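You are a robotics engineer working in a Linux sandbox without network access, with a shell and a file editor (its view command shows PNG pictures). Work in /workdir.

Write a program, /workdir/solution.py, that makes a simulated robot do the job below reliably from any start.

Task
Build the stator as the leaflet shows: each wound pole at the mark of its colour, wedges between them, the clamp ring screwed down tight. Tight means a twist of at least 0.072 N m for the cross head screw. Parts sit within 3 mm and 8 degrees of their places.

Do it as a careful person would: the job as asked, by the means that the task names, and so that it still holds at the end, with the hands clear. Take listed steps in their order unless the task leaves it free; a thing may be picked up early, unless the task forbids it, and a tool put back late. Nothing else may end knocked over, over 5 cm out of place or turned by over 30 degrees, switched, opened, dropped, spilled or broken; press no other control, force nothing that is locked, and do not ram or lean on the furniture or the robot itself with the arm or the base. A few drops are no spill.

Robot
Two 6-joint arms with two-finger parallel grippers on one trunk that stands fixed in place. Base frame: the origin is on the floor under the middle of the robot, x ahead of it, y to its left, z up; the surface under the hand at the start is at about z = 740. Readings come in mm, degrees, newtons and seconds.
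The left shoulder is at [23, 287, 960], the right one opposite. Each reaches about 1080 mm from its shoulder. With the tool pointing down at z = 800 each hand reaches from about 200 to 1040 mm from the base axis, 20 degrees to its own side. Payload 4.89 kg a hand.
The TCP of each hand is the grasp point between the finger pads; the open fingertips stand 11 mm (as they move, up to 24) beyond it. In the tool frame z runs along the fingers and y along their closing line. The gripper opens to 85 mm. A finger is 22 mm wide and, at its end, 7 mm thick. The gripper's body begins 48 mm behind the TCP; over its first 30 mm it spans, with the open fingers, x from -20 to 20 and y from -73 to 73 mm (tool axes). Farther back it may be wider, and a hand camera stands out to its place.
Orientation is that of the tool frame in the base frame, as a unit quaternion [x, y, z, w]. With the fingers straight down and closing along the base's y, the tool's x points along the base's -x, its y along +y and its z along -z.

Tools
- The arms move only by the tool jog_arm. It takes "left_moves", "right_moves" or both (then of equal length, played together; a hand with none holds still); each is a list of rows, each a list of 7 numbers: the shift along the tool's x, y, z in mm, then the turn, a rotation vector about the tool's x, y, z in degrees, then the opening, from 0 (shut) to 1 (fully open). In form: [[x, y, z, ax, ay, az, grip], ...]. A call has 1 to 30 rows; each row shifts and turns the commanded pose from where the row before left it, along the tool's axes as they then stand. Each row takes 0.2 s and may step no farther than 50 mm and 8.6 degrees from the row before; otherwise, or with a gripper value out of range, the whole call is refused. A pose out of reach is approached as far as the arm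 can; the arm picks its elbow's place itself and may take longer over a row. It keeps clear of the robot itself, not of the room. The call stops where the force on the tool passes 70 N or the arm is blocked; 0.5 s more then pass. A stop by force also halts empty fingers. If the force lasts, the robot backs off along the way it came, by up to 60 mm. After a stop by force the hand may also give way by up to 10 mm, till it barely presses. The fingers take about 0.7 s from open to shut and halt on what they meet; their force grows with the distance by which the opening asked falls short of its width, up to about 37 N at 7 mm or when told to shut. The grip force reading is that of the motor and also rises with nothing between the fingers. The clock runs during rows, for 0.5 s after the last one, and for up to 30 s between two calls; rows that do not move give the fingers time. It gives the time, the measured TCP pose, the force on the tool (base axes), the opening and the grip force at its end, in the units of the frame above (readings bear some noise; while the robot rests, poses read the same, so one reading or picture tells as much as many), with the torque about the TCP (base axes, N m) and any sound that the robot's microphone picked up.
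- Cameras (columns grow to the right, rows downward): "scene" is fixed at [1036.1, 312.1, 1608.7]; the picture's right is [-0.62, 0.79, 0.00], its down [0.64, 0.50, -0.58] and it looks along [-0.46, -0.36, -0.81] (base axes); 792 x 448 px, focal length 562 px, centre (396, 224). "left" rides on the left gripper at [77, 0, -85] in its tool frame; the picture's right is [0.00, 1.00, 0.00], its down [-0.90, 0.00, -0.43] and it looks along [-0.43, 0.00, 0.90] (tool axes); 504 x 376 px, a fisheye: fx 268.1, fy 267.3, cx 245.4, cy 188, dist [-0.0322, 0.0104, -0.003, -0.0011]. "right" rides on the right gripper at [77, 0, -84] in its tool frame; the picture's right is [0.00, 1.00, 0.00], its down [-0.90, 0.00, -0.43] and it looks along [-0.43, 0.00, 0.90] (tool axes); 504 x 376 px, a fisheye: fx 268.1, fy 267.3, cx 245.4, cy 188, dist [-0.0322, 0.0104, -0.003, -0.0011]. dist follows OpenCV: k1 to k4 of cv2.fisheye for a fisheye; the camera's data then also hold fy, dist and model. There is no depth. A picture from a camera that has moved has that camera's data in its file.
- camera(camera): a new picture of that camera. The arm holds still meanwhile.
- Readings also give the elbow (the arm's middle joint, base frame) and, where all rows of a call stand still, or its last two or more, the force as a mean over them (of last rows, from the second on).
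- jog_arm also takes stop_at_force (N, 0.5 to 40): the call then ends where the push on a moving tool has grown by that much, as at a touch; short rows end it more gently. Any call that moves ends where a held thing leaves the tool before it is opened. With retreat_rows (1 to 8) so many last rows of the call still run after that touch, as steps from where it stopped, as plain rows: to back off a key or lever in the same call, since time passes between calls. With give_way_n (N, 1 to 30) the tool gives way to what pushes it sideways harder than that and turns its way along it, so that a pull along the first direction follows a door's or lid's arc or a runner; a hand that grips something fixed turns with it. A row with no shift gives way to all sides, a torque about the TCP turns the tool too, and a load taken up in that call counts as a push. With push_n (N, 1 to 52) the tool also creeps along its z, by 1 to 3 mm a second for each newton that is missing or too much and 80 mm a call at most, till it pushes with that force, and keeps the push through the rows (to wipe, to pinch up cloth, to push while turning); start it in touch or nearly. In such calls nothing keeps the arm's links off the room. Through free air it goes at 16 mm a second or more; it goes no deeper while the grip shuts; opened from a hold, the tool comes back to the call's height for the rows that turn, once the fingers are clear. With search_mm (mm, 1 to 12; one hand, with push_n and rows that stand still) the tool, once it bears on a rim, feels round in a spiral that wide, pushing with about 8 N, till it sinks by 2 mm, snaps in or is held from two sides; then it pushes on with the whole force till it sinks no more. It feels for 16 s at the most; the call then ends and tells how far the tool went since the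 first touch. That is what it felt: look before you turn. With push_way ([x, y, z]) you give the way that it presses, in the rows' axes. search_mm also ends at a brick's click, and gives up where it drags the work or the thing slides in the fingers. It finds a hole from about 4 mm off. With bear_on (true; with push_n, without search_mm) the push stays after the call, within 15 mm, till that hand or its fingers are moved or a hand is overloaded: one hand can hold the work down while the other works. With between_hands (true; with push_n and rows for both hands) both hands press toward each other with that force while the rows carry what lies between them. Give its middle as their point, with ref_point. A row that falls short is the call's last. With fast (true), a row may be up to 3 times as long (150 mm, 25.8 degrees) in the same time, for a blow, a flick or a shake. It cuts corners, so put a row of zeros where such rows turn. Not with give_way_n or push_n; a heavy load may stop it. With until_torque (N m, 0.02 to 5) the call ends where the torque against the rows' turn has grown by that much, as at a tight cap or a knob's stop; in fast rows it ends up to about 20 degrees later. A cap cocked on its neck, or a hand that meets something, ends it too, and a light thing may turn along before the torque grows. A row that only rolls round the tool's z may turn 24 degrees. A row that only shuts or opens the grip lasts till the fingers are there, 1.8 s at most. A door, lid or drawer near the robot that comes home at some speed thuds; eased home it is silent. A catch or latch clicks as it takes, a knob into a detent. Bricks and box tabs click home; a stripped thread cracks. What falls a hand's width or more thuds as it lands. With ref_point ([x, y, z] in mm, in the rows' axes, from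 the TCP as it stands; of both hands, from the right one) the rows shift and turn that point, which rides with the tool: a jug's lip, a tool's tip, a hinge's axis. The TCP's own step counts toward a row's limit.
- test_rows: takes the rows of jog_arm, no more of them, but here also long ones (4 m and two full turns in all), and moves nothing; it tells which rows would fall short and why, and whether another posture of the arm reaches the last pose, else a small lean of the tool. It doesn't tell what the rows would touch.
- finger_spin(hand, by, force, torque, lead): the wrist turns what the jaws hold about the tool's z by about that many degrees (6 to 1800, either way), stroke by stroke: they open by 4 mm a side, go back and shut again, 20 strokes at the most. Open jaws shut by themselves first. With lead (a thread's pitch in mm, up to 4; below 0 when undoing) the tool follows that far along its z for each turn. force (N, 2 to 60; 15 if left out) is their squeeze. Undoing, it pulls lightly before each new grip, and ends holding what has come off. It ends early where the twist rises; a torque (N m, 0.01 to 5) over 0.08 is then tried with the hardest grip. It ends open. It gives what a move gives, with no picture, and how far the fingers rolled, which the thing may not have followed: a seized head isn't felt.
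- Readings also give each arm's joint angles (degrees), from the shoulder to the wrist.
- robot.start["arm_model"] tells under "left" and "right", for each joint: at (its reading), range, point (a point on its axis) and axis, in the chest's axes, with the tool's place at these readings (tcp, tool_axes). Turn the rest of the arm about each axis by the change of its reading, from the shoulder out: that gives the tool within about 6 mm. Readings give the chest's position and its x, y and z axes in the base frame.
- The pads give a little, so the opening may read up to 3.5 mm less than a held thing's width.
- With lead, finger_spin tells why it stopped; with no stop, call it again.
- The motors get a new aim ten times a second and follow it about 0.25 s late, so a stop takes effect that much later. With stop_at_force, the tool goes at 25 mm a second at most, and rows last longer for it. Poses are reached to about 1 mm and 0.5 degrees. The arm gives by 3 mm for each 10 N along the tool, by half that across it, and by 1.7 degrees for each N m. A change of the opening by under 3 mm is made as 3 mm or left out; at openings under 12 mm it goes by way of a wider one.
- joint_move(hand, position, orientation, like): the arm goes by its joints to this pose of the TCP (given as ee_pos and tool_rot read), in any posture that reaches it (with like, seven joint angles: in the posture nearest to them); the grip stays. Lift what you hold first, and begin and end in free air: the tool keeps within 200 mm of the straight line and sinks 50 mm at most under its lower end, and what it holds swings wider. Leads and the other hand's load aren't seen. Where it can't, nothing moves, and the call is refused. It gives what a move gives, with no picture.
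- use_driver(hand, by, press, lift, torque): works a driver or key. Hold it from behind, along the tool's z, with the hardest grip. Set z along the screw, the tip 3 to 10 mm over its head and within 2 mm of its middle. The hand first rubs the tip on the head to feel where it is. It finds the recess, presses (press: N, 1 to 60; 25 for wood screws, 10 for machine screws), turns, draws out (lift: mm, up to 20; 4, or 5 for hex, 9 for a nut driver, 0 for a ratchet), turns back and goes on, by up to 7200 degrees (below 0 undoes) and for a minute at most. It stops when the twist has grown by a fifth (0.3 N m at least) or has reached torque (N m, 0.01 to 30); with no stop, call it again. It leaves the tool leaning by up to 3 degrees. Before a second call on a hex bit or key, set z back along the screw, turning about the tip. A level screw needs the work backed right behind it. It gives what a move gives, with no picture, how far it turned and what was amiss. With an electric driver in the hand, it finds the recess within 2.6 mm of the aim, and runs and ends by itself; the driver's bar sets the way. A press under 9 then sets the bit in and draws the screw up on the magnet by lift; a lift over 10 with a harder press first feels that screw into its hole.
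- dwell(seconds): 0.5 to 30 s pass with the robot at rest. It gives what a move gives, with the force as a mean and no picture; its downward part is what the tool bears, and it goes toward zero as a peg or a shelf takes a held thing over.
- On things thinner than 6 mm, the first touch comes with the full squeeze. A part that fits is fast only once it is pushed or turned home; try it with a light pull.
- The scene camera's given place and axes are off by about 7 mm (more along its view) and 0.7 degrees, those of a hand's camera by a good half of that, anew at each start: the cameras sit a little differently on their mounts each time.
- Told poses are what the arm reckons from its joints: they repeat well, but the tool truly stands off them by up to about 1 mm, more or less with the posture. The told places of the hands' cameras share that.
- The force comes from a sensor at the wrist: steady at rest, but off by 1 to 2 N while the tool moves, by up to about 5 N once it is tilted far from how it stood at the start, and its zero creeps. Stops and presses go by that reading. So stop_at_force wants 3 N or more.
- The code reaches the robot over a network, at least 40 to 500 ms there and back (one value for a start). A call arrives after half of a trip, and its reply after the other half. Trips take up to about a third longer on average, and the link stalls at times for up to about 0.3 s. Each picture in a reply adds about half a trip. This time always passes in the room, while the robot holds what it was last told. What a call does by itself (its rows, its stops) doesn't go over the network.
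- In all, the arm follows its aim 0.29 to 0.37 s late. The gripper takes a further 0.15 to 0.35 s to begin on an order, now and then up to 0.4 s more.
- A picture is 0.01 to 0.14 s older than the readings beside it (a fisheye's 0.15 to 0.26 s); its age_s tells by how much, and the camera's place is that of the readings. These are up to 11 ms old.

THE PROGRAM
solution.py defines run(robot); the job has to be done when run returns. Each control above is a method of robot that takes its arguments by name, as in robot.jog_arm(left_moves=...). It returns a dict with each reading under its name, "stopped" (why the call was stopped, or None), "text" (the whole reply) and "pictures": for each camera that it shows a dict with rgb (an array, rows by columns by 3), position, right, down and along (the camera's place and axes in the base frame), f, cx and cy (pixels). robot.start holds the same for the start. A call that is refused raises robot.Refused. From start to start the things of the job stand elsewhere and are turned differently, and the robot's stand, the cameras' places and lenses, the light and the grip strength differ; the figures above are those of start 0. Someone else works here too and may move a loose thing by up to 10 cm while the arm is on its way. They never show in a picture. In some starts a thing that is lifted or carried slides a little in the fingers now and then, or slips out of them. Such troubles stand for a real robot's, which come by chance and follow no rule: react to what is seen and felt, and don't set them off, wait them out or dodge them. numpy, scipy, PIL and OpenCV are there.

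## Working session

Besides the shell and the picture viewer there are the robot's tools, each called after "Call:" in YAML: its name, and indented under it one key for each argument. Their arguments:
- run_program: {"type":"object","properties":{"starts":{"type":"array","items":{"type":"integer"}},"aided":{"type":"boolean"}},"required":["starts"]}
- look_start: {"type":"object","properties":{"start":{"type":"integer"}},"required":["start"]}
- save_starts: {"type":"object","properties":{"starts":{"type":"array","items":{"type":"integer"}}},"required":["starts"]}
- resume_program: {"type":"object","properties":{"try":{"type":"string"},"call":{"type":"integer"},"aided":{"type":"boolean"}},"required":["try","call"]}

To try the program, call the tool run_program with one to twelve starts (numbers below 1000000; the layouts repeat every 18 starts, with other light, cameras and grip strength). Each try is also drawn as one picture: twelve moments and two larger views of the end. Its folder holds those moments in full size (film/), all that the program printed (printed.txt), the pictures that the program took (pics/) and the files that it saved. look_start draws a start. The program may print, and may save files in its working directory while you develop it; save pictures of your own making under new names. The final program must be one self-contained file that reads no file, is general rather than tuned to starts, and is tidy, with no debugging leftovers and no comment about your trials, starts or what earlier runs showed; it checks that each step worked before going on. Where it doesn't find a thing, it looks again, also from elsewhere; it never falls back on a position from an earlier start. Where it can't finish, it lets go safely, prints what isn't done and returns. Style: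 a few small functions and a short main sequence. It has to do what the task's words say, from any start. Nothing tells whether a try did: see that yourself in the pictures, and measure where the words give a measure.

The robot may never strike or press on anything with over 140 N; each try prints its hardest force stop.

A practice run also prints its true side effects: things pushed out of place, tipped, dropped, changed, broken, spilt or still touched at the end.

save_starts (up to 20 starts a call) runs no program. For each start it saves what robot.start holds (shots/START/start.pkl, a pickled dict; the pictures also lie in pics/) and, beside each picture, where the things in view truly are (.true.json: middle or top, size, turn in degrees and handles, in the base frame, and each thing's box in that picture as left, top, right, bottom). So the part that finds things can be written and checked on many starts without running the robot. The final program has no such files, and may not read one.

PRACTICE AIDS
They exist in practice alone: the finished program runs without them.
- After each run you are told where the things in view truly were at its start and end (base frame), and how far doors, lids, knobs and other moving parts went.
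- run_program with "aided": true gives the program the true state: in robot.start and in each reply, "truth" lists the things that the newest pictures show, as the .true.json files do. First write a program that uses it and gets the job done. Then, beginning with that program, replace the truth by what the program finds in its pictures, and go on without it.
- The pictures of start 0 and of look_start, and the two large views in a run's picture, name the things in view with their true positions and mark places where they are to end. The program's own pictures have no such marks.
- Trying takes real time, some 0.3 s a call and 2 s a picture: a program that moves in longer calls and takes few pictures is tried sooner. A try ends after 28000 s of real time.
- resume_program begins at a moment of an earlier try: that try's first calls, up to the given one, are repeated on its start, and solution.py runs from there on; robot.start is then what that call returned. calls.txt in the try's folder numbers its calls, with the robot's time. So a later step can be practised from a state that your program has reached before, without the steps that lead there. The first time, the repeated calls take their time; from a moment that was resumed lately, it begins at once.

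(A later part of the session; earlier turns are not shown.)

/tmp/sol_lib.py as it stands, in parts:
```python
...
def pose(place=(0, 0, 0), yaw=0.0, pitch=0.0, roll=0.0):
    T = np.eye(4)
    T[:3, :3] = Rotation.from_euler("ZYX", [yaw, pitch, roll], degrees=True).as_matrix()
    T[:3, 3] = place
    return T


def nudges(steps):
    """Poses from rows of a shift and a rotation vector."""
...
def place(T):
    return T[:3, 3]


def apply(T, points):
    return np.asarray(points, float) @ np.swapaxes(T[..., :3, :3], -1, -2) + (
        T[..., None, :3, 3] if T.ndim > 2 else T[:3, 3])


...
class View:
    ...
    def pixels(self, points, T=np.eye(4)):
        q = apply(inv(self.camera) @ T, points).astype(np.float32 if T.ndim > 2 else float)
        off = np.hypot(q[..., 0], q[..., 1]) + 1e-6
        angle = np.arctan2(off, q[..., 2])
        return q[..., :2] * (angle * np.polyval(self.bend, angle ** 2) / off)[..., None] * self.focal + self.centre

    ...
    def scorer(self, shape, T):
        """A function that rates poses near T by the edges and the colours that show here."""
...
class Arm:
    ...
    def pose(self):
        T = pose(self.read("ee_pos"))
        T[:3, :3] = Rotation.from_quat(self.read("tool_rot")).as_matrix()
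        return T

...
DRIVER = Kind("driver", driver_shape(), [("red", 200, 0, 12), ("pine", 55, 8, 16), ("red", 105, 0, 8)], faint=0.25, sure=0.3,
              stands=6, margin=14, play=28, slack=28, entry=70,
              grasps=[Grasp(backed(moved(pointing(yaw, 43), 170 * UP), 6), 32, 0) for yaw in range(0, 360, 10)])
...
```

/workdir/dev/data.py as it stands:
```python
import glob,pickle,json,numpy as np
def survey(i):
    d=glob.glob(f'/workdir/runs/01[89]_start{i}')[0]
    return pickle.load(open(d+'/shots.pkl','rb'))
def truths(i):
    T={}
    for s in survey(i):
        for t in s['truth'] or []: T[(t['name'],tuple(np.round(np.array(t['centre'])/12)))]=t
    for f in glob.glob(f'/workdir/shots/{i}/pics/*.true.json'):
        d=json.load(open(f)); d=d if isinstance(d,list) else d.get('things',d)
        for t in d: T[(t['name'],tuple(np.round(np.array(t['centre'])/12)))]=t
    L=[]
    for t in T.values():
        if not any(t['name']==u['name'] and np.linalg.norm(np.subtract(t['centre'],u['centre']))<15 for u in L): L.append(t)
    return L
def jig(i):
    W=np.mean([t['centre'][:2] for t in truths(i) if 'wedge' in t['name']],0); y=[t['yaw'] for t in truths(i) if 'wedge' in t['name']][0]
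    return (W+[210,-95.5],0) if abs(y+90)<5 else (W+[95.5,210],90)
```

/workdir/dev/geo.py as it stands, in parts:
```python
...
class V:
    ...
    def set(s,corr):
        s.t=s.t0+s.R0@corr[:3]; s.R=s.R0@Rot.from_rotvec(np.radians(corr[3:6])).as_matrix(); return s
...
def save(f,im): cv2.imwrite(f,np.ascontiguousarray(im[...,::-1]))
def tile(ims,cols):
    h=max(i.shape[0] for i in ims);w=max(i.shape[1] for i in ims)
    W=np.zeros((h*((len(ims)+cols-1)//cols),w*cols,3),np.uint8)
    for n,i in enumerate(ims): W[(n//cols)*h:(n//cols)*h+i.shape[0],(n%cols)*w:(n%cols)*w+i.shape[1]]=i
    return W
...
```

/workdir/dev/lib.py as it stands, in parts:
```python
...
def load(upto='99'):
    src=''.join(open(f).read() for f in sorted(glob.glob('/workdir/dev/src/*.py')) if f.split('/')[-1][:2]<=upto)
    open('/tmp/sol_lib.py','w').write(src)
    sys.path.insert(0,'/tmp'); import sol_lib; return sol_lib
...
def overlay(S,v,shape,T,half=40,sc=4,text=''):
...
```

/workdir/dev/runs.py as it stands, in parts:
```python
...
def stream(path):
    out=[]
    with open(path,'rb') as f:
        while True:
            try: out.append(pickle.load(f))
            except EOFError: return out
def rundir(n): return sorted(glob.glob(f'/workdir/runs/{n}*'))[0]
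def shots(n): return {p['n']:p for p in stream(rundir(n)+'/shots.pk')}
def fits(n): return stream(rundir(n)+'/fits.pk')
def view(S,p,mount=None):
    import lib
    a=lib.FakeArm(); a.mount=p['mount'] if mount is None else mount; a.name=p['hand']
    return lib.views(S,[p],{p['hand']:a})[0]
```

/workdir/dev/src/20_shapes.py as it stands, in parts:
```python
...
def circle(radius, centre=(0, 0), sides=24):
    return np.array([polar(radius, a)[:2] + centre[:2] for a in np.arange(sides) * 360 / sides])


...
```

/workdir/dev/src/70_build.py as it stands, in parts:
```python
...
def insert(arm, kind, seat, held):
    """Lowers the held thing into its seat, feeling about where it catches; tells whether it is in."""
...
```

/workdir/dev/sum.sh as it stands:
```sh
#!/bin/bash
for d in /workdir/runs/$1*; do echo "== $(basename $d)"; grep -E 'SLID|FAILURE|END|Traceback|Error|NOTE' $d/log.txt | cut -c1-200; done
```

```bash
cd /workdir; dev/sum.sh 021; sed -n '/STATE driver/,$p' runs/021_start1/log.txt | head -50 | cut -c1-230
```

```text
== 021_start1
[363 592s] SLID slot wedge bring/insert tool [4.5, 0.3, -6.9] base [-1.3, 2.8, 7.7] tilt 0 -> 0 at [698.0, -93.0, 777.0] w 8.7
[408 681s] Traceback (most recent call last):
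== 021_start4
[278 633s] FAILURE the wedge does not go in
[281 640s] SLID slot wedge survey/fingers tool [-3.8, -800.2, -0.1] base [0.6, -800.2, -1.5] tilt 0 -> 3 at [350.0, -400.0, 1109.0] w 0.0
[282 644s] SLID slot wedge survey/travel tool [88.0, 210.4, 255.9] base [-20.1, 210.8, -269.6] tilt 3 -> 0 at [794.0, -350.0, 771.0] w 0.0
[284 646s] SLID slot wedge survey/travel tool [-175.9, -1.8, 14.0] base [176.0, -1.4, -13.0] tilt 0 -> 0 at [744.0, -350.0, 771.0] w 0.0
[286 649s] SLID slot wedge survey/travel tool [-221.1, 1.4, 2.0] base [221.1, 1.8, -1.5] tilt 0 -> 0 at [744.0, -350.0, 771.0] w 0.0
[288 652s] SLID slot wedge park/travel tool [-86.3, -106.3, 69.4] base [85.4, -107.1, -69.3] tilt 0 -> 0 at [744.0, -300.0, 771.0] w 0.0
[289 656s] SLID slot wedge survey/travel tool [484.4, 587.8, -81.5] base [-486.9, 589.7, -43.6] tilt 0 -> 0 at [794.0, -350.0, 771.0] w 13.9
[291 660s] SLID slot wedge survey/travel tool [-178.1, -1.4, 8.3] base [178.1, -0.7, -7.6] tilt 0 -> 0 at [744.0, -350.0, 771.0] w 13.9
[293 662s] SLID slot wedge survey/travel tool [-220.2, -0.9, 2.6] base [220.2, -0.4, -1.3] tilt 0 -> 0 at [744.0, -350.0, 771.0] w 13.9
[295 665s] SLID slot wedge park/travel tool [-82.1, 161.4, 68.9] base [82.6, 161.2, -68.8] tilt 0 -> 0 at [744.0, -350.0, 771.0] w 13.9
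[394 831s] FAILURE a wedge was not found
[411 866s] FAILURE a wedge was not found
[425 896s] FAILURE a wedge was not found
[439 923s] FAILURE a wedge was not found
[439 923s] END
[368 597s] STATE driver
[369 599s]   mv tighten_screws/fingers r 1  [731.5, -86.2, 872.1] F [0.5, -0.1, -0.9] Mz -0.03 w 60.5  
[370 600s]   mv tighten_screws/travel r 2  [731.4, -86.3, 929.6] F [0.4, 0.1, -0.9] Mz -0.03 w 60.5  
[371 604s]   mv tighten_screws/travel r 12  [887.7, -191.4, 979.3] F [-1.4, -0.1, 0.6] Mz -0.07 w 60.5  
[372 604s] FIT tighten_screws/tighten_screws  pic [65] 0.30->0.52 d [6.5, 3.5, 0.0, 0.0, 0.0, 0.0] at [952.8, -176.9, 746.0] 0 
[373 605s]   mv tighten_screws/take r 3  [932.7, -180.3, 938.4] F [-1.3, -0.2, 0.3] Mz -0.04 w 60.5  
[374 608s]   mv tighten_screws/take r 9 {'stop_at_force': 5} [949.4, -177.0, 920.8] F [-1.7, -0.1, 0.4] Mz -0.05 w 60.5  
[375 609s]   mv take/settle r 1  [948.6, -178.1, 920.9] F [-1.3, 0.3, 0.6] Mz -0.09 w 60.5  
[376 611s]   mv take/fingers r 1  [948.7, -178.2, 920.0] F [-1.9, 0.8, 0.6] Mz -0.11 w 32.0  
[377 614s]   mv tighten_screws/tighten_screws r 9  [949.0, -178.2, 1008.4] F [-1.6, -0.5, -0.7] Mz -0.04 w 32.0  
[378 614s] FIT tighten_screws/measure driver pic [66] 0.39->0.55 d [-3.9, 0.0, 3.3, 0.8, 0.5, -0.0] at [947.6, -176.1, 837.3] 10 
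[378 614s] FIT tighten_screws/measure  pic [66] 0.29->0.29 d [-0.0, 0.0, -0.0, -0.0, -0.0, 0.0] at [947.7, -176.1, 837.3] 10 
[379 618s]   mv drive/travel r 18  [726.4, -76.6, 990.2] F [0.7, 0.4, -2.4] Mz 0.06 w 32.0  
[380 618s] FIT drive/measure driver pic [67] 0.51->0.56 d [-3.2, 0.0, 0.9, 0.2, -3.6, -0.0] at [721.3, -70.4, 820.0] 122 
[380 618s] FIT drive/measure  pic [67] 0.12->0.17 d [0.0, 0.0, 0.0, 0.0, 2.2, 0.0] at [724.7, -75.9, 820.0] 122 
[381 620s]   mv drive/aim r 1  [723.8, -74.4, 976.3] F [0.4, -0.1, -2.3] Mz 0.02 w 32.0  
[382 622s]   mv drive/lower r 11 {'stop_at_force': 3} [723.7, -74.8, 974.9] F [0.4, -0.4, -0.7] Mz 0.01 w 32.0 stopped in row 5 (right hand): the force on the tool changed by as much as was asked; the commanded pose now l 
[383 627s]   mv drive/turn r 24 {'until_torque': 0.5, 'push_n': 10} [727.7, -78.6, 973.7] F [-0.7, -1.6, 10.6] Mz 0.19 w 31.5  
[384 628s]   mv drive/swing_back r 1  [727.4, -78.7, 983.3] F [-2.3, -1.2, 0.9] Mz 0.18 w 31.5  
[385 634s]   mv drive/swing_back r 25  [724.0, -75.0, 987.4] F [0.2, -0.3, -1.9] Mz -0.01 w 31.5  
[386 634s] FIT drive/measure driver pic [68] 0.42->0.58 d [-2.0, 0.0, 1.3, -0.9, 1.2, -0.0] at [730.7, -80.6, 818.7] 122 
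[386 634s] FIT drive/measure  pic [68] 0.18->0.19 d [0.0, 0.0, 0.0, -0.1, -1.1, -0.0] at [729.2, -77.8, 818.5] 122 
[387 635s]   mv drive/aim r 1  [724.1, -72.6, 976.7] F [0.6, 0.0, 3.5] Mz 0.01 w 31.5  
[388 636s]   mv drive/aim r 1  [723.1, -73.6, 976.5] F [1.3, 1.0, 8.1] Mz 0.06 w 31.5  
[389 637s]   mv drive/aim r 1  [722.5, -74.9, 976.5] F [1.1, 1.1, 11.8] Mz 0.03 w 31.5  
[390 638s]   mv drive/aim r 1  [722.2, -75.8, 976.2] F [0.3, 1.3, 15.4] Mz -0.01 w 31.5  
[391 640s]   mv drive/lower r 11 {'stop_at_force': 3} [721.2, -76.0, 976.1] F [1.2, 0.0, -1.5] Mz 0.08 w 31.5 stopped in row 3 (right hand): the force on the tool changed by as much as was asked; the commanded pose now l 
[392 645s]   mv drive/turn r 24 {'until_torque': 0.5, 'push_n': 10} [726.3, -78.6, 973.4] F [0.1, -0.5, 9.6] Mz 0.24 w 31.5  
[393 646s]   mv drive/swing_back r 1  [725.6, -79.9, 983.0] F [-2.6, -1.2, 0.8] Mz 0.22 w 31.5  
[394 652s]   mv drive/swing_back r 25  [724.5, -74.0, 986.4] F [0.7, -0.2, -2.3] Mz 0.01 w 31.5  
[395 652s] FIT drive/measure driver pic [69] 0.40->0.58 d [-2.4, 0.0, 1.3, -0.7, 0.5, -0.0] at [730.4, -78.5, 817.6] 122 
[395 652s] FIT drive/measure  pic [69] 0.18->0.18 d [0.0, 0.0, -0.0, 0.1, 0.0, 0.0] at [730.0, -78.7, 817.6] 122 
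[396 653s]   mv drive/aim r 1  [723.7, -73.0, 976.3] F [0.5, -0.2, 4.5] Mz 0.02 w 31.5  
[397 654s]   mv drive/aim r 1  [723.0, -72.8, 976.3] F [0.9, -0.6, 8.2] Mz 0.03 w 31.5  
[398 656s]   mv drive/lower r 11 {'stop_at_force': 3} [723.4, -73.1, 976.3] F [1.1, 0.2, 0.0] Mz 0.08 w 31.5 stopped in row 3 (right hand): the force on the tool changed by as much as was asked; the commanded pose now l 
[399 661s]   mv drive/turn r 24 {'until_torque': 0.5, 'push_n': 10} [726.5, -78.7, 976.5] F [-0.1, -1.8, 11.8] Mz 0.19 w 31.5  
[400 662s]   mv drive/swing_back r 1  [725.6, -79.2, 985.4] F [-2.7, -1.0, 0.4] Mz 0.23 w 31.5  
[401 668s]   mv drive/swing_back r 25  [724.3, -74.5, 986.4] F [0.2, 0.1, -2.2] Mz 0.03 w 31.5  
[402 668s] FIT drive/measure driver pic [70] 0.41->0.59 d [-2.1, -0.0, 0.4, -0.8, 1.8, -0.0] at [731.8, -81.6, 817.0] 123 
[402 668s] FIT drive/measure  pic [70] 0.21->0.22 d [0.0, 0.0, 0.0, 0.0, 0.0, -0.0] at [731.7, -81.8, 817.0] 123 
[403 669s]   mv drive/aim r 1  [723.2, -73.8, 974.4] F [0.6, 0.1, -2.4] Mz 0.05 w 31.5  
[404 670s]   mv drive/aim r 1  [722.5, -70.8, 974.1] F [0.7, -0.1, -2.0] Mz 0.06 w 31.5  
[405 671s]   mv drive/aim r 1  [721.9, -72.3, 975.0] F [0.6, 0.2, -2.3] Mz 0.05 w 31.5  
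[406 674s]   mv drive/lower r 11 {'stop_at_force': 3} [721.6, -72.1, 967.5] F [0.7, -0.2, -0.8] Mz 0.05 w 31.5 stopped in row 11 (right hand): the force on the tool changed by as much as was asked; the commanded pose now  
[407 680s]   mv drive/turn r 24 {'until_torque': 0.5, 'push_n': 10} [728.2, -78.2, 922.8] F [4.4, 1.0, 9.5] Mz 0.24 w 32.4  
[408 681s]   mv drive/swing_back r 1  [728.1, -78.9, 930.5] F [3.6, 0.7, -1.5] Mz 0.25 w 32.9  
[408 681s] Traceback (most recent call last):
  File "solution.py", line 1277, in run
    try: _run(_Robot(robot))
         ~~~~^^^^^^^^^^^^^^^
```

```bash
cd /workdir; cat > /tmp/a4.py <<'EOF'
import sys; sys.path.insert(0,'/workdir/dev')
import lib,runs,numpy as np
from numpy.linalg import inv,norm
np.set_printoptions(precision=2,suppress=True,linewidth=200)
S=lib.load()
from scipy.spatial.transform import Rotation
M=runs.stream(runs.rundir(sys.argv[1])+'/moves.pk')
C={}; E={'left':[],'right':[]}
for m in M:
    n='left' if 'left_moves' in m['kw'] else 'right'; r=m['r']
    T=S.pose(r[n+'_ee_pos']); T[:3,:3]=Rotation.from_quat(r[n+'_tool_rot']).as_matrix()
    if n in C and not r['stopped'] and 'push_n' not in m['kw']:
        for row in m['kw'][n+'_moves']: C[n]=C[n]@S.nudges(row[:6])
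        e=S.place(T)-S.place(C[n]); a=Rotation.from_matrix(T[:3,:3]@C[n][:3,:3].T).as_rotvec(degrees=True)
        E[n].append(e)
        if int(sys.argv[2])<=m['call']<=int(sys.argv[3]): print(m['call'],m['who'],len(m['kw'][n+'_moves']),e,a,'step',norm(np.sum(m['kw'][n+'_moves'],0)[:3]).round(1))
    else:
        C[n]=T
        if int(sys.argv[2])<=m['call']<=int(sys.argv[3]): print(m['call'],'reset',r['stopped'], r['text'][:0])
EOF
python3 /tmp/a4.py 021_start1 35 100
```

```text
35 views_of_jig/travel 14 [ 0.32 -0.68 -0.23] [-0.09 -0.12  0.05] step 49.3
37 approach/fingers 1 [ 0.32 -0.38 -0.33] [-0.05 -0.02 -0.06] step 0.0
38 approach/travel 6 [-0.4  -0.45 -0.78] [ 0.01  0.08 -0.06] step 217.8
39 approach/travel 3 [ 0.17 -0.11  0.  ] [ 0.11  0.03 -0.06] step 89.8
41 bring/take 2 [ 0.74 -0.42  0.29] [ 0.05 -0.07 -0.06] step 25.9
42 bring/take 9 [0.95 0.05 0.07] [-0.01 -0.17 -0.06] step 25.3
43 take/fingers 1 [0.95 0.05 0.07] [-0.01 -0.17 -0.06] step 0.0
44 bring/bring 3 [ 0.97 -0.24 -0.03] [-0.09  0.14 -0.07] step 25.0
45 bring/travel 1 [ 0.28 -0.08 -0.04] [-0.09  0.14 -0.07] step 41.3
46 bring/travel 5 [ 0.48 -0.19  0.19] [-0.15  0.04  0.07] step 178.5
48 bring/insert 1 [ 0.75 -0.01  0.19] [-0.12 -0.01  0.21] step 9.3
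49 reset stopped in row 27 (right hand): the force on the tool changed by as much as was asked; the commanded pose now lies on the row's line, as far along as the tool got 
50 release/fingers 1 [ 0.  -0.1  0. ] [ 0. -0.  0.] step 0.0
51 bring/release 1 [-0.1 -0.2 -0.2] [ 0. -0.  0.] step 25.0
52 bring/release 2 [-0.16 -0.32  0.1 ] [ 0. -0.  0.] step 25.0
54 approach/fingers 1 [-0.16 -0.32  0.6 ] [ 0.   -0.   -0.26] step 0.0
55 approach/travel 1 [-0.16 -0.32  0.1 ] [ 0.   -0.   -0.26] step 34.8
56 approach/travel 5 [-0.48  0.1   0.3 ] [-0.13 -0.09 -0.06] step 163.3
58 bring/take 2 [-0.12 -0.31  0.41] [-0.32  0.18 -0.2 ] step 25.3
59 bring/take 9 [ 0.43 -0.89  0.51] [ 0.13  0.09 -0.34] step 25.1
60 take/settle 1 [ 0.76 -0.34  0.61] [ 0.2  -0.15 -0.48] step 0.8
61 take/settle 1 [ 0.39 -0.88 -0.29] [ 0.13  0.09 -0.06] step 0.7
62 take/settle 1 [ 0.32 -0.63 -0.09] [ 0.09 -0.13 -0.2 ] step 1.1
63 take/fingers 1 [ 0.42 -0.83 -0.09] [ 0.09 -0.13 -0.2 ] step 0.0
64 bring/bring 3 [ 0.16 -1.07  0.01] [ 0.09 -0.13 -0.2 ] step 25.0
65 bring/travel 2 [-0.16 -1.06 -0.29] [ 0.09 -0.13 -0.2 ] step 52.7
66 bring/travel 9 [ 0.08 -0.59 -0.31] [-0.07  0.19 -0.15] step 183.1
68 bring/insert 2 [-0.09 -0.69 -0.31] [ 0.07 -0.05 -0.09] step 25.3
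69 reset stopped in row 24 (right hand): the force on the tool changed by as much as was asked; the commanded pose now lies on the row's line, as far along as the tool got 
70 release/fingers 1 [-0.1 -0.   0. ] [-0.  0.  0.] step 0.0
71 bring/release 2 [ 0.  -0.2 -0.1] [-0.  0.  0.] step 25.0
72 bring/release 2 [-0.19 -0.14  0.  ] [-0.  0.  0.] step 25.0
74 approach/fingers 1 [-0.09 -0.04  0.2 ] [-0.  0.  0.] step 0.0
75 approach/travel 9 [ 0.09 -0.9  -0.1 ] [-0.07  0.34 -0.33] step 236.1
76 approach/travel 1 [ 0.03 -0.37  0.  ] [ 0.    0.   -0.07] step 9.6
78 bring/take 2 [ 0.32 -0.35  0.4 ] [-0.05  0.22  0.01] step 25.2
79 bring/take 9 [ 0.02 -0.36  0.  ] [-0.   -0.    0.09] step 25.4
80 take/fingers 1 [ 0.02 -0.36  0.1 ] [-0.   -0.    0.09] step 0.0
81 bring/bring 3 [-0.08 -0.46  0.1 ] [-0.   -0.    0.09] step 25.0
82 bring/travel 2 [ 0.42 -0.26  0.2 ] [-0.   -0.    0.09] step 53.3
83 bring/travel 9 [0.2  0.1  0.11] [-0.   -0.   -0.02] step 158.1
85 bring/insert 2 [ 0.02 -0.59  0.71] [-0.22 -0.   -0.13] step 25.2
86 insert/settle 1 [ 0.35 -0.19  0.2 ] [ 0.04  0.16 -0.24] step 0.9
87 reset stopped in row 23 (right hand): the force on the tool changed by as much as was asked; the commanded pose now lies on the row's line, as far along as the tool got 
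88 release/fingers 1 [-0.9 -0.1  0.4] [-0.    0.16  0.  ] step 0.0
89 bring/release 2 [-0.73  0.3  -0.2 ] [0. 0. 0.] step 25.0
90 bring/release 2 [-1.16  0.48  0.1 ] [-0.    0.16  0.  ] step 25.0
92 approach/fingers 1 [-1.06  0.48  0.3 ] [-0.    0.16  0.  ] step 0.0
93 approach/travel 9 [-0.5   0.58  0.81] [ 0.06 -0.18  0.14] step 101.1
94 approach/travel 1 [-1.01  0.09  0.11] [0.02 0.05 0.28] step 10.6
96 bring/take 1 [-0.77  0.53  0.21] [0.   0.16 0.02] step 24.3
97 bring/take 9 [-0.48  1.07 -0.19] [0.02 0.05 0.1 ] step 25.1
98 take/settle 1 [-0.11  1.6  -0.79] [ 0.04 -0.06  0.17] step 0.8
99 take/settle 1 [-0.55  0.83 -0.19] [ 0.06 -0.18  0.25] step 0.9
100 take/settle 1 [-0.49  1.17  0.52] [ 0.08 -0.29  0.32] step 1.1
```

```bash
cd /workdir; awk -F'[][ ]' '$2>=238 && $2<=278' runs/021_start4/log.txt | cut -c1-235 | sed 's/stopped in row \([0-9]*\).*/STOP \1/'
```

```text
[238 482s]   mv bring/take r 9 {'stop_at_force': 5} [743.2, -250.1, 811.5] F [0.2, 0.7, -0.7] Mz 0.01 w 26.4  
[239 483s]   mv take/settle r 1  [744.3, -250.1, 811.3] F [-0.2, 0.8, -0.4] Mz -0.01 w 26.4  
[240 484s]   mv take/settle r 1  [742.9, -249.3, 811.4] F [0.7, 0.3, -0.7] Mz 0.0 w 26.4  
[241 485s]   mv take/settle r 1  [744.2, -249.3, 811.4] F [0.9, 0.2, -0.8] Mz 0.0 w 26.4  
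[242 487s]   mv take/fingers r 1  [744.1, -249.3, 811.5] F [0.8, 0.3, -0.7] Mz -0.01 w 13.9  
[243 489s]   mv bring/bring r 3  [743.4, -249.3, 836.8] F [0.2, 0.7, -0.9] Mz -0.01 w 13.9  
[244 490s]   mv bring/travel r 2  [743.2, -249.4, 885.1] F [0.4, 0.7, -0.8] Mz -0.02 w 13.9  
[245 492s]   mv bring/travel r 8  [886.4, -128.1, 885.6] F [0.5, 0.0, -0.8] Mz 0.01 w 13.9  
[246 492s] FIT bring/held_as_seen wedge pic [38] 0.41->0.41 d [0.0, 0.0, -0.0, -0.0, 0.0, -0.0] at [886.5, -128.3, 818.1] -60 | true slot wedg d[-0.4, -0.6, -1.3] yaw -60.0 tilt 1 z [818.0, 874.0]
[246 492s] FIT bring/held_as_seen wedge pic [38] 0.41->0.49 d [0.0, 0.0, 1.0, 0.0, -9.3, -0.0] at [893.2, -124.5, 819.7] -60 | true slot wedg d[-3.0, -2.1, -2.6] yaw -60.0 tilt 1 z [818.0, 874.0]
[246 492s] FIT bring/held_as_seen wedge pic [38] 0.41->0.51 d [8.6, 0.0, -10.8, -0.0, 6.5, -0.0] at [889.2, -126.8, 807.6] -60 | true slot wedg d[-6.0, -3.9, 9.3] yaw -60.0 tilt 1 z [818.0, 874.0]
[246 492s] FIT bring/jig_as_seen jig pic [38] 0.53->0.57 d [-0.1, 0.7, 0.0, 0.0, 0.0, 0.0] at [864.3, -89.5, 740.0] 90 | true insulatin d[0.7, -0.5, -11.0] yaw -29.0 tilt 0 z [748.0, 766.0]
[247 494s]   mv bring/insert r 2  [887.9, -126.4, 872.5] F [0.7, 0.7, -1.2] Mz 0.02 w 13.9  
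[248 495s]   mv insert/settle r 1  [886.8, -126.6, 871.0] F [0.5, 0.6, -0.7] Mz 0.02 w 13.9  
[249 496s]   mv insert/settle r 1  [886.7, -126.7, 870.9] F [0.4, 0.7, -0.9] Mz 0.03 w 13.9  
[250 498s]   mv insert/settle r 1  [886.2, -126.6, 869.8] F [1.1, 0.1, -0.7] Mz 0.03 w 13.9  
[251 500s]   mv insert/lower r 19 {'stop_at_force': 4} [886.7, -127.0, 862.3] F [0.7, 0.7, 0.0] Mz 0.04 w 13.9 STOP 6
[252 517s]   mv bring/insert r 2 {'push_n': 8, 'search_mm': 2} [885.9, -127.9, 862.0] F [3.6, 1.0, 6.9] Mz 0.01 w 13.9  {'the right tool went since the first touch': [-0.4, -0.8, 0.0]}
[253 519s]   mv insert/lower r 15 {'stop_at_force': 8} [885.9, -127.6, 862.2] F [0.7, 1.4, -0.1] Mz 0.02 w 13.9 STOP 5
[254 536s]   mv bring/insert r 2 {'push_n': 8, 'search_mm': 2} [886.1, -128.3, 862.0] F [1.9, 2.4, 6.6] Mz 0.02 w 13.9  {'the right tool went since the first touch': [0.4, -0.6, -0.1]}
[255 538s]   mv insert/lower r 15 {'stop_at_force': 8} [886.3, -128.6, 861.9] F [1.1, 1.8, 0.3] Mz 0.03 w 13.9 STOP 4
[256 539s]   mv bring/bring r 3  [886.4, -128.9, 868.7] F [1.9, 0.7, -1.8] Mz 0.03 w 13.9  
[257 539s] FIT bring/held_as_seen wedge pic [39] 0.38->0.38 d [0.0, -0.0, 0.0, -0.0, -0.0, -0.0] at [884.6, -130.0, 802.4] -60 | true slot wedg d[-3.2, -1.7, -1.7] yaw -60.0 tilt 8 z [801.0, 858.0]
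[257 539s] FIT bring/held_as_seen wedge pic [39] 0.38->0.42 d [0.0, -0.0, 1.5, -0.0, -4.6, -0.0] at [887.9, -128.1, 804.1] -60 | true slot wedg d[-4.5, -2.4, -3.2] yaw -60.0 tilt 8 z [801.0, 858.0]
[257 539s] FIT bring/held_as_seen wedge pic [39] 0.38->0.44 d [7.0, -0.0, -12.2, 0.0, 8.4, -0.0] at [884.7, -130.0, 790.6] -60 | true slot wedg d[-7.0, -3.9, 10.4] yaw -60.0 tilt 8 z [801.0, 858.0]
[257 539s] FIT bring/jig_as_seen jig pic [39] 0.48->0.58 d [0.1, 1.3, 0.0, 0.0, 0.0, 0.0] at [864.5, -89.0, 740.0] 90 | true insulatin d[0.5, -1.0, -11.0] yaw -29.0 tilt 0 z [748.0, 766.0]
[258 541s]   mv bring/insert r 1  [886.4, -128.7, 869.0] F [1.7, 0.9, -1.9] Mz 0.02 w 13.9  
[259 542s]   mv insert/settle r 1  [885.8, -127.9, 869.9] F [2.5, 0.7, -1.1] Mz 0.03 w 13.9  
[260 543s]   mv insert/settle r 1  [886.0, -127.7, 869.0] F [3.5, 1.2, -0.4] Mz 0.05 w 13.9  
[261 544s]   mv insert/settle r 1  [886.0, -127.7, 869.0] F [3.6, 1.1, -0.5] Mz 0.04 w 13.9  
[262 546s]   mv insert/lower r 18 {'stop_at_force': 4} [886.2, -127.7, 862.2] F [2.5, 1.1, 0.4] Mz 0.03 w 13.9 STOP 6
[263 564s]   mv bring/insert r 2 {'push_n': 8, 'search_mm': 2} [886.2, -127.4, 861.8] F [2.4, 0.4, 8.2] Mz 0.04 w 13.9  {'the right tool went since the first touch': [0.4, 0.4, -0.2]}
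[264 566s]   mv insert/lower r 15 {'stop_at_force': 8} [886.1, -127.3, 862.1] F [1.0, 1.1, 1.1] Mz 0.03 w 13.9 STOP 5
[265 583s]   mv bring/insert r 2 {'push_n': 8, 'search_mm': 2} [886.6, -128.2, 861.8] F [1.7, 2.1, 6.1] Mz 0.01 w 13.9  {'the right tool went since the first touch': [0.7, -1.1, -0.1]}
[266 585s]   mv insert/lower r 15 {'stop_at_force': 8} [886.4, -128.3, 861.9] F [0.8, 0.8, 0.6] Mz 0.01 w 13.9 STOP 4
[267 586s]   mv bring/bring r 3  [885.9, -128.7, 867.8] F [2.1, 1.0, -1.4] Mz 0.02 w 13.9  
[268 586s] FIT bring/held_as_seen wedge pic [40] 0.44->0.44 d [0.0, 0.0, 0.0, 0.0, 0.0, 0.0] at [884.0, -130.0, 801.5] -60 | true slot wedg d[-2.7, -1.8, -1.8] yaw -60.0 tilt 7 z [800.0, 857.0]
[268 586s] FIT bring/held_as_seen wedge pic [40] 0.44->0.45 d [0.0, 0.0, 0.5, -0.0, -0.7, -0.0] at [884.5, -129.7, 802.0] -60 | true slot wedg d[-2.9, -1.9, -2.2] yaw -60.0 tilt 7 z [800.0, 857.0]
[268 586s] FIT bring/held_as_seen wedge pic [40] 0.44->0.46 d [5.7, 0.0, -10.2, 0.0, 5.3, 0.0] at [885.2, -129.4, 791.5] -60 | true slot wedg d[-6.2, -3.8, 8.4] yaw -60.0 tilt 7 z [800.0, 857.0]
[268 586s] FIT bring/jig_as_seen jig pic [40] 0.51->0.58 d [0.1, 1.0, 0.0, 0.0, 0.0, 0.0] at [864.5, -89.3, 740.0] 90 | true insulatin d[0.5, -0.7, -11.0] yaw -30.0 tilt 0 z [748.0, 766.0]
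[269 588s]   mv bring/insert r 1  [885.8, -128.6, 867.8] F [1.9, 1.1, -1.5] Mz 0.03 w 13.9  
[270 589s]   mv insert/settle r 1  [885.8, -128.6, 867.8] F [1.9, 0.8, -1.5] Mz 0.02 w 13.9  
[271 590s]   mv insert/settle r 1  [885.6, -127.9, 869.2] F [3.1, 1.3, -1.2] Mz 0.02 w 13.9  
[272 591s]   mv insert/settle r 1  [885.7, -127.8, 867.8] F [3.1, 0.5, -1.6] Mz 0.04 w 13.9  
[273 593s]   mv insert/lower r 18 {'stop_at_force': 4} [886.0, -128.2, 862.0] F [1.0, 0.8, -0.5] Mz 0.04 w 13.9 STOP 6
[274 611s]   mv bring/insert r 2 {'push_n': 8, 'search_mm': 2} [886.6, -128.9, 861.9] F [1.0, 1.8, 5.7] Mz 0.01 w 13.9  {'the right tool went since the first touch': [0.8, -0.9, -0.1]}
[275 612s]   mv insert/lower r 15 {'stop_at_force': 8} [886.2, -129.1, 862.1] F [0.4, 1.0, -0.7] Mz 0.03 w 13.9 STOP 4
[276 630s]   mv bring/insert r 2 {'push_n': 8, 'search_mm': 2} [886.0, -130.3, 861.7] F [4.0, 1.0, 6.2] Mz 0.01 w 13.9  {'the right tool went since the first touch': [-0.6, -0.8, 0.0]}
[277 632s]   mv insert/lower r 15 {'stop_at_force': 8} [885.8, -130.2, 861.9] F [1.9, 0.9, 0.9] Mz 0.03 w 13.9 STOP 4
[278 633s]   mv bring/bring r 3  [885.7, -129.3, 869.4] F [2.8, 1.0, -2.2] Mz 0.02 w 13.9  
[278 633s] FAILURE the wedge does not go in
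```

```bash
cd /workdir; cat > /tmp/a5.py <<'EOF'
import sys; sys.path.insert(0,'/workdir/dev')
import lib,runs,numpy as np,cv2
S=lib.load(); n=sys.argv[1]; pics=list(map(int,sys.argv[2].split(','))); sh=runs.shots(n); tiles=[]
for f in runs.fits(n):
    if f['pics'][0] in pics and f['name']=='driver':
        v=runs.view(S,sh[f['pics'][0]]); im=cv2.resize(v.rgb[:,150:340],None,fx=2.4,fy=2.4,interpolation=cv2.INTER_CUBIC); im=np.clip(im*1.3,0,255).astype(np.uint8)
        T=v.tool@np.linalg.inv(S.GRIP)
        rate=v.scorer(S.DRIVER.shape,T); cl={n:c.cell_contents for n,c in zip(rate.__code__.co_freevars,rate.__closure__)}
        for u in v.pixels(cl['edges'][:,:3],T): cv2.circle(im,tuple(np.round((u-(150,0)+.5)*2.4-.5).astype(int).tolist()),1,(0,255,255),-1)
        tiles.append(im)
lib.save('/tmp/o.png',lib.tile(tiles,len(tiles)))
EOF
python3 /tmp/a5.py 021_start1 66,67,69
```

```text
(no output)
```

View /tmp/o.png

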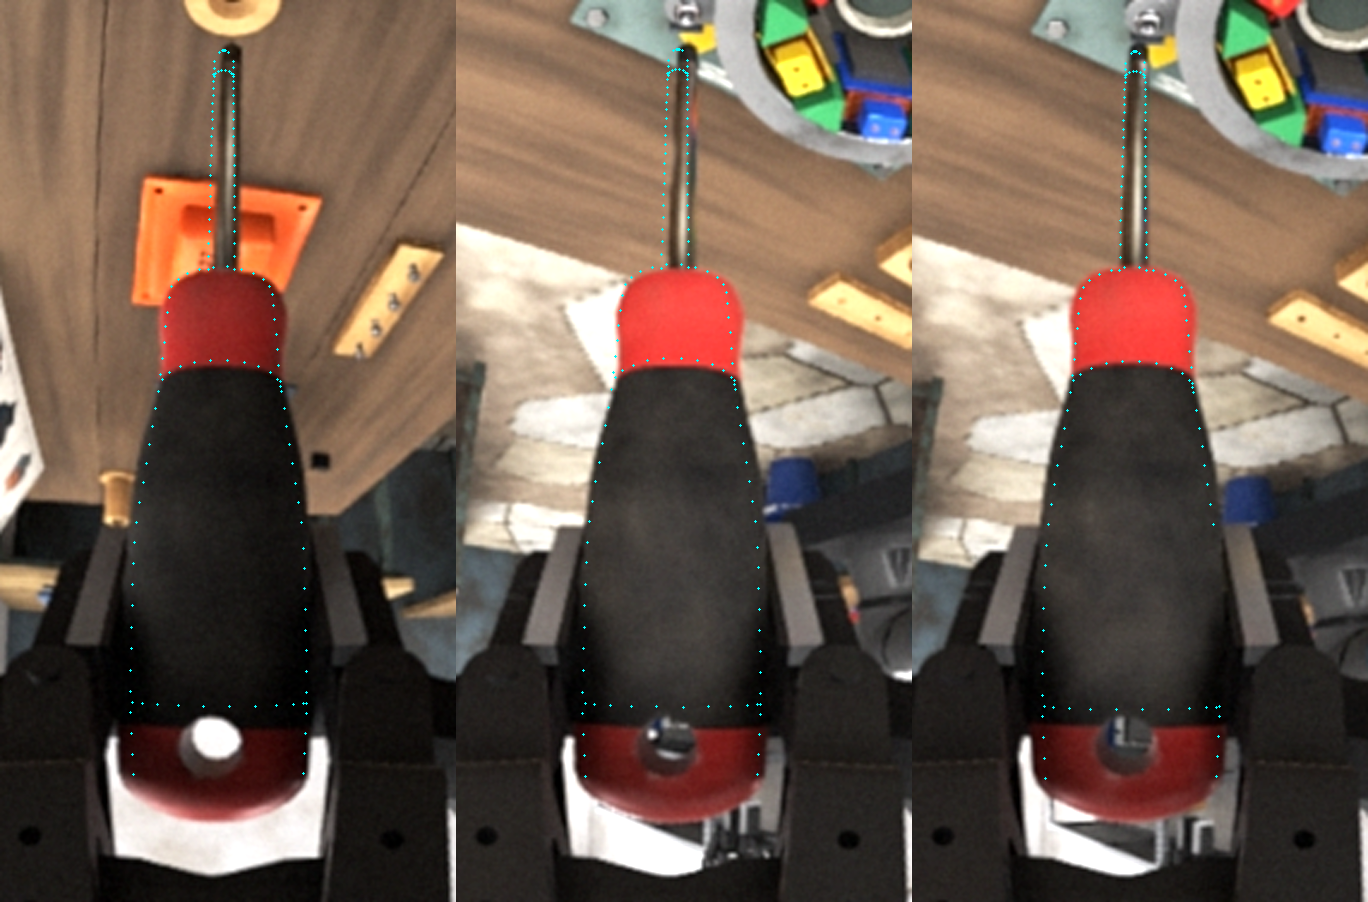

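```bash
cd /workdir; cat > /tmp/a6.py <<'EOF'
import sys; sys.path.insert(0,'/workdir/dev')
import lib,runs,numpy as np,cv2
S=lib.load(); n=sys.argv[1]; pics=list(map(int,sys.argv[2].split(','))); sh=runs.shots(n); tiles=[]
for f in runs.fits(n):
    if f['pics'][0] in pics and 'held' in f['who']:
        k=[k for k in S.PARTS if k.name==f['name']][0]
        v=runs.view(S,sh[f['pics'][0]]); tiles.append(lib.overlay(S,v,k.shape,f['R'],50,4,f"{f['pics'][0]} {f['s']:.2f}"))
lib.save('/tmp/o.png',lib.tile(tiles,3))
EOF
python3 /tmp/a6.py 021_start4 38,39; grep -h "held_as_seen" runs/021_start*/log.txt | awk '{n++; k=($5=="wedge"||$5=="screw"||$5=="disc")?0:1; printf "%s %s %s %s%s%s%s%s%s  ", (n%3==1?$5" "$(7+k):""), "", $(8+k), "", "", $(12+k), "", $(14+k), ""; if(n%3==0) print ""}'
```

```text
disc [13]  0.65->0.65 0.0,-0.0,    0.65->0.71 0.9,-0.1,    0.65->0.74 1.6,0.1,  
red [16]  0.49->0.48 0.0,0.0,    0.49->0.51 2.4,-0.4,    0.49->0.52 -0.8,2.3,  
red [19]  0.47->0.47 0.0,0.0,    0.47->0.49 1.6,1.4,    0.47->0.51 -1.6,2.7,  
yellow [22]  0.42->0.40 0.0,0.0,    0.42->0.42 0.6,1.8,    0.42->0.44 2.0,-1.0,  
yellow [25]  0.49->0.48 -0.0,-0.0,    0.49->0.51 1.1,0.7,    0.49->0.53 0.3,1.0,  
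blue [28]  0.37->0.37 -0.0,-0.0,    0.37->0.44 -0.9,10.8,    0.37->0.45 -3.0,1.0,  
blue [30]  0.35->0.35 0.0,0.0,    0.35->0.37 -0.8,0.4,    0.35->0.39 8.9,-4.0,  
blue [33]  0.37->0.37 0.0,0.0,    0.37->0.41 0.5,-10.4,    0.37->0.44 -2.8,-1.5,  
wedge [36]  0.42->0.42 -0.0,0.0,    0.42->0.46 0.4,-1.8,    0.42->0.48 9.9,-6.2,  
wedge [39]  0.52->0.52 0.0,-0.0,    0.52->0.66 1.8,-1.8,    0.52->0.67 0.9,-1.6,  
wedge [42]  0.63->0.62 0.0,-0.0,    0.63->0.64 -0.3,-0.3,    0.63->0.65 0.6,-0.7,  
wedge [45]  0.57->0.57 0.0,-0.0,    0.57->0.61 -0.9,-0.1,    0.57->0.61 -0.3,-0.3,  
wedge [48]  0.58->0.58 -0.0,0.0,    0.58->0.62 0.4,0.8,    0.58->0.62 -4.6,2.4,  
wedge [51]  0.59->0.59 0.0,-0.0,    0.59->0.61 0.7,0.6,    0.59->0.62 -3.1,1.7,  
clamp [54]  0.51->0.51 -0.0,-0.0,    0.51->0.59 -0.9,-2.6,    0.51->0.63 0.9,-0.6,  
screw [57]  0.36->0.36 -0.0,-0.0,    0.36->0.42 -1.2,-15.4,    0.36->0.44 9.6,17.8,  
screw [60]  0.32->0.32 0.0,0.0,    0.32->0.44 1.3,-4.7,    0.32->0.45 6.6,5.6,  
screw [63]  0.32->0.32 0.0,0.0,    0.32->0.44 0.4,-10.9,    0.32->0.44 2.3,-11.4,  
disc [13]  0.66->0.66 0.0,-0.0,    0.66->0.70 0.2,-1.4,    0.66->0.72 0.7,-0.5,  
disc [15]  0.55->0.55 0.0,-0.0,    0.55->0.59 -1.4,-2.0,    0.55->0.60 -1.3,-2.1,  
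red [18]  0.33->0.33 0.0,0.0,    0.33->0.36 0.4,6.2,    0.33->0.39 6.0,-1.0,  
red [21]  0.28->0.28 0.0,0.0,    0.28->0.32 0.8,5.9,    0.28->0.38 -5.5,-0.3,  
yellow [24]  0.30->0.30 0.0,0.0,    0.30->0.35 -2.0,1.0,    0.30->0.38 7.4,-4.4,  
yellow [27]  0.43->0.43 0.0,-0.0,    0.43->0.55 1.0,-0.4,    0.43->0.55 2.7,-1.2,  
blue [30]  0.47->0.47 -0.0,0.0,    0.47->0.49 0.5,0.7,    0.47->0.52 -9.9,3.8,  
blue [32]  0.39->0.39 0.0,-0.0,    0.39->0.43 -1.8,1.6,    0.39->0.43 -3.4,2.9,  
blue [35]  0.30->0.30 0.0,-0.0,    0.30->0.32 -1.0,-1.8,    0.30->0.34 0.5,-0.2,  
wedge [38]  0.41->0.41 -0.0,0.0,    0.41->0.49 1.0,-9.3,    0.41->0.51 -10.8,6.5,  
wedge [39]  0.38->0.38 0.0,-0.0,    0.38->0.42 1.5,-4.6,    0.38->0.44 -12.2,8.4,  
wedge [40]  0.44->0.44 0.0,0.0,    0.44->0.45 0.5,-0.7,    0.44->0.46 -10.2,5.3,  
wedge [48]  0.43->0.43 -0.0,0.0,    0.43->0.45 0.8,1.8,    0.43->0.48 7.3,-1.9,  
wedge [52]  0.43->0.43 0.0,-0.0,    0.43->0.54 -2.7,0.8,    0.43->0.57 5.6,-1.5,  
wedge [55]  0.37->0.37 -0.0,0.0,    0.37->0.47 2.5,0.1,    0.37->0.48 -2.5,1.5,  
wedge [59]  0.57->0.57 0.0,0.0,    0.57->0.60 -0.6,0.5,    0.57->0.61 1.2,0.1,  
wedge [62]  0.54->0.54 0.0,-0.0,    0.54->0.54 0.1,-0.1,    0.54->0.55 -2.1,0.9,  
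```

View /tmp/o.png

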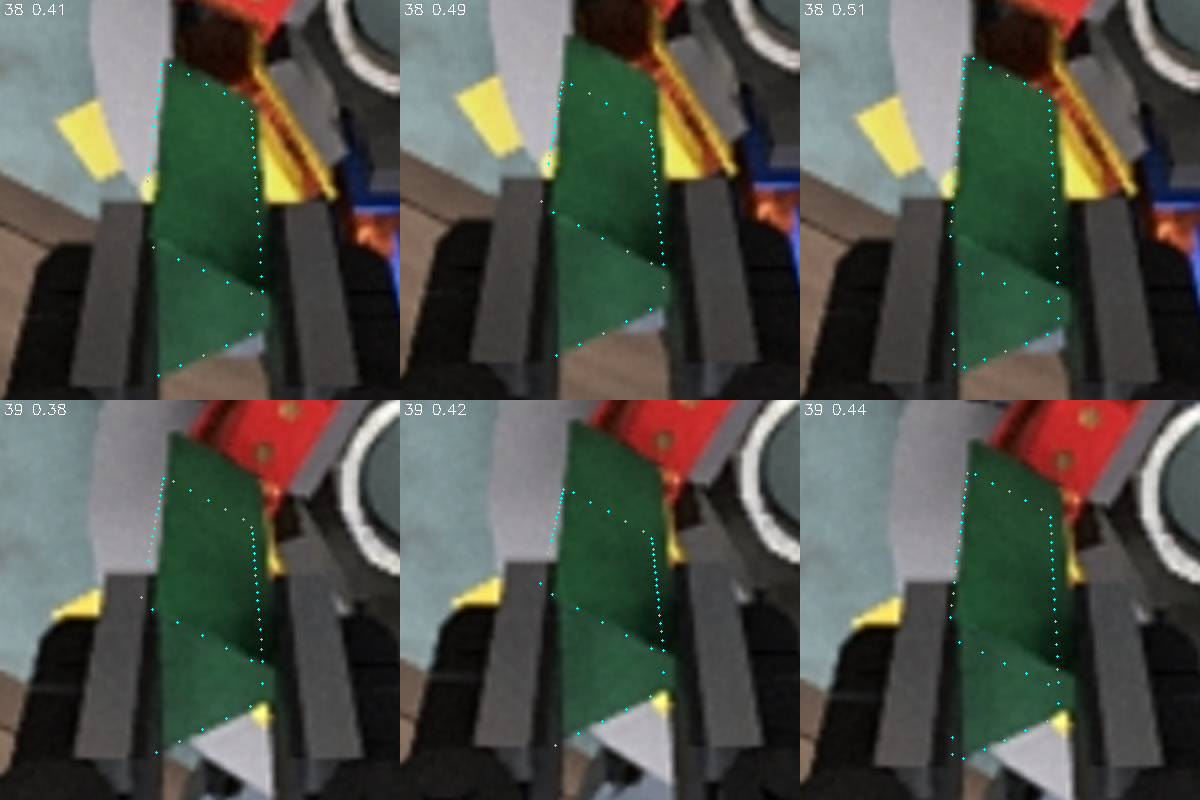

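```bash
cd /workdir; cat > dev/inhand.py <<'EOF'
"""in-hand pictures with the true pose of the held part"""
import sys; sys.path.insert(0,'/workdir/dev')
import lib,runs,numpy as np,glob,os
from numpy.linalg import inv,norm
def cases(S,names):
    out=[]
    for n in names:
        sh=runs.shots(n); seen=set()
        for f in runs.fits(n):
            if 'held_as_seen' not in f['who'] or f['pics'][0] in seen or not f['name']: continue
            seen.add(f['pics'][0]); p=sh[f['pics'][0]]; k=[k for k in S.PARTS if k.name==f['name']][0]
            cz={'disc':(0,0,9),'wedge':(0,0,27.5),'screw':(0,0,9),'clamp ring':(0,0,5)}.get(k.name,(1.2,0,28.3))
            c=S.apply(f['T'],cz); t=min(p['truth'] or [None],key=lambda t:norm(np.array(t['centre'])-c) if t else 0)
            d=np.array(t['centre'])-c if t and k.name!='clamp ring' and norm(np.array(t['centre'])-c)<15 else np.zeros(3)
            tilt=S.np.degrees(np.arccos(min(1,f['T'][2,2])))
            still=norm(d)<2.2 and tilt<1.5 and (not t or t['tilt']<2 or norm(d)==0)
            out.append(dict(run=n,n=p['n'],kind=k,T=f['T'],view=runs.view(S,p),d=d,still=still,p=p,c=c,cz=cz,tilt=t and t['tilt']))
    return out
EOF
cat > /tmp/a7.py <<'EOF'
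import sys; sys.path.insert(0,'/workdir/dev')
import lib,inhand,numpy as np,cv2
S=lib.load(); C=inhand.cases(S,['020','021_start1','021_start4']); tiles=[]
print(len(C),[(c['run'],c['n']) for c in C if not c['still']])
for c in C:
    if c['kind'].name.endswith('pole') and c['run']!='020' or c['kind'].name in('screw','clamp ring'):
        tiles.append(lib.overlay(S,c['view'],c['kind'].shape,c['T'],*((50,3) if 'pole' in c['kind'].name else (25,6) if c['kind'].name=='screw' else (150,1)),f"{c['n']}"))
lib.save('/tmp/o.png',lib.tile(tiles,5))
EOF
python3 /tmp/a7.py
```

```text
53 [('020', 33), ('020', 37), ('020', 38), ('020', 52), ('020', 53), ('021_start4', 24), ('021_start4', 35), ('021_start4', 39), ('021_start4', 40)]
```

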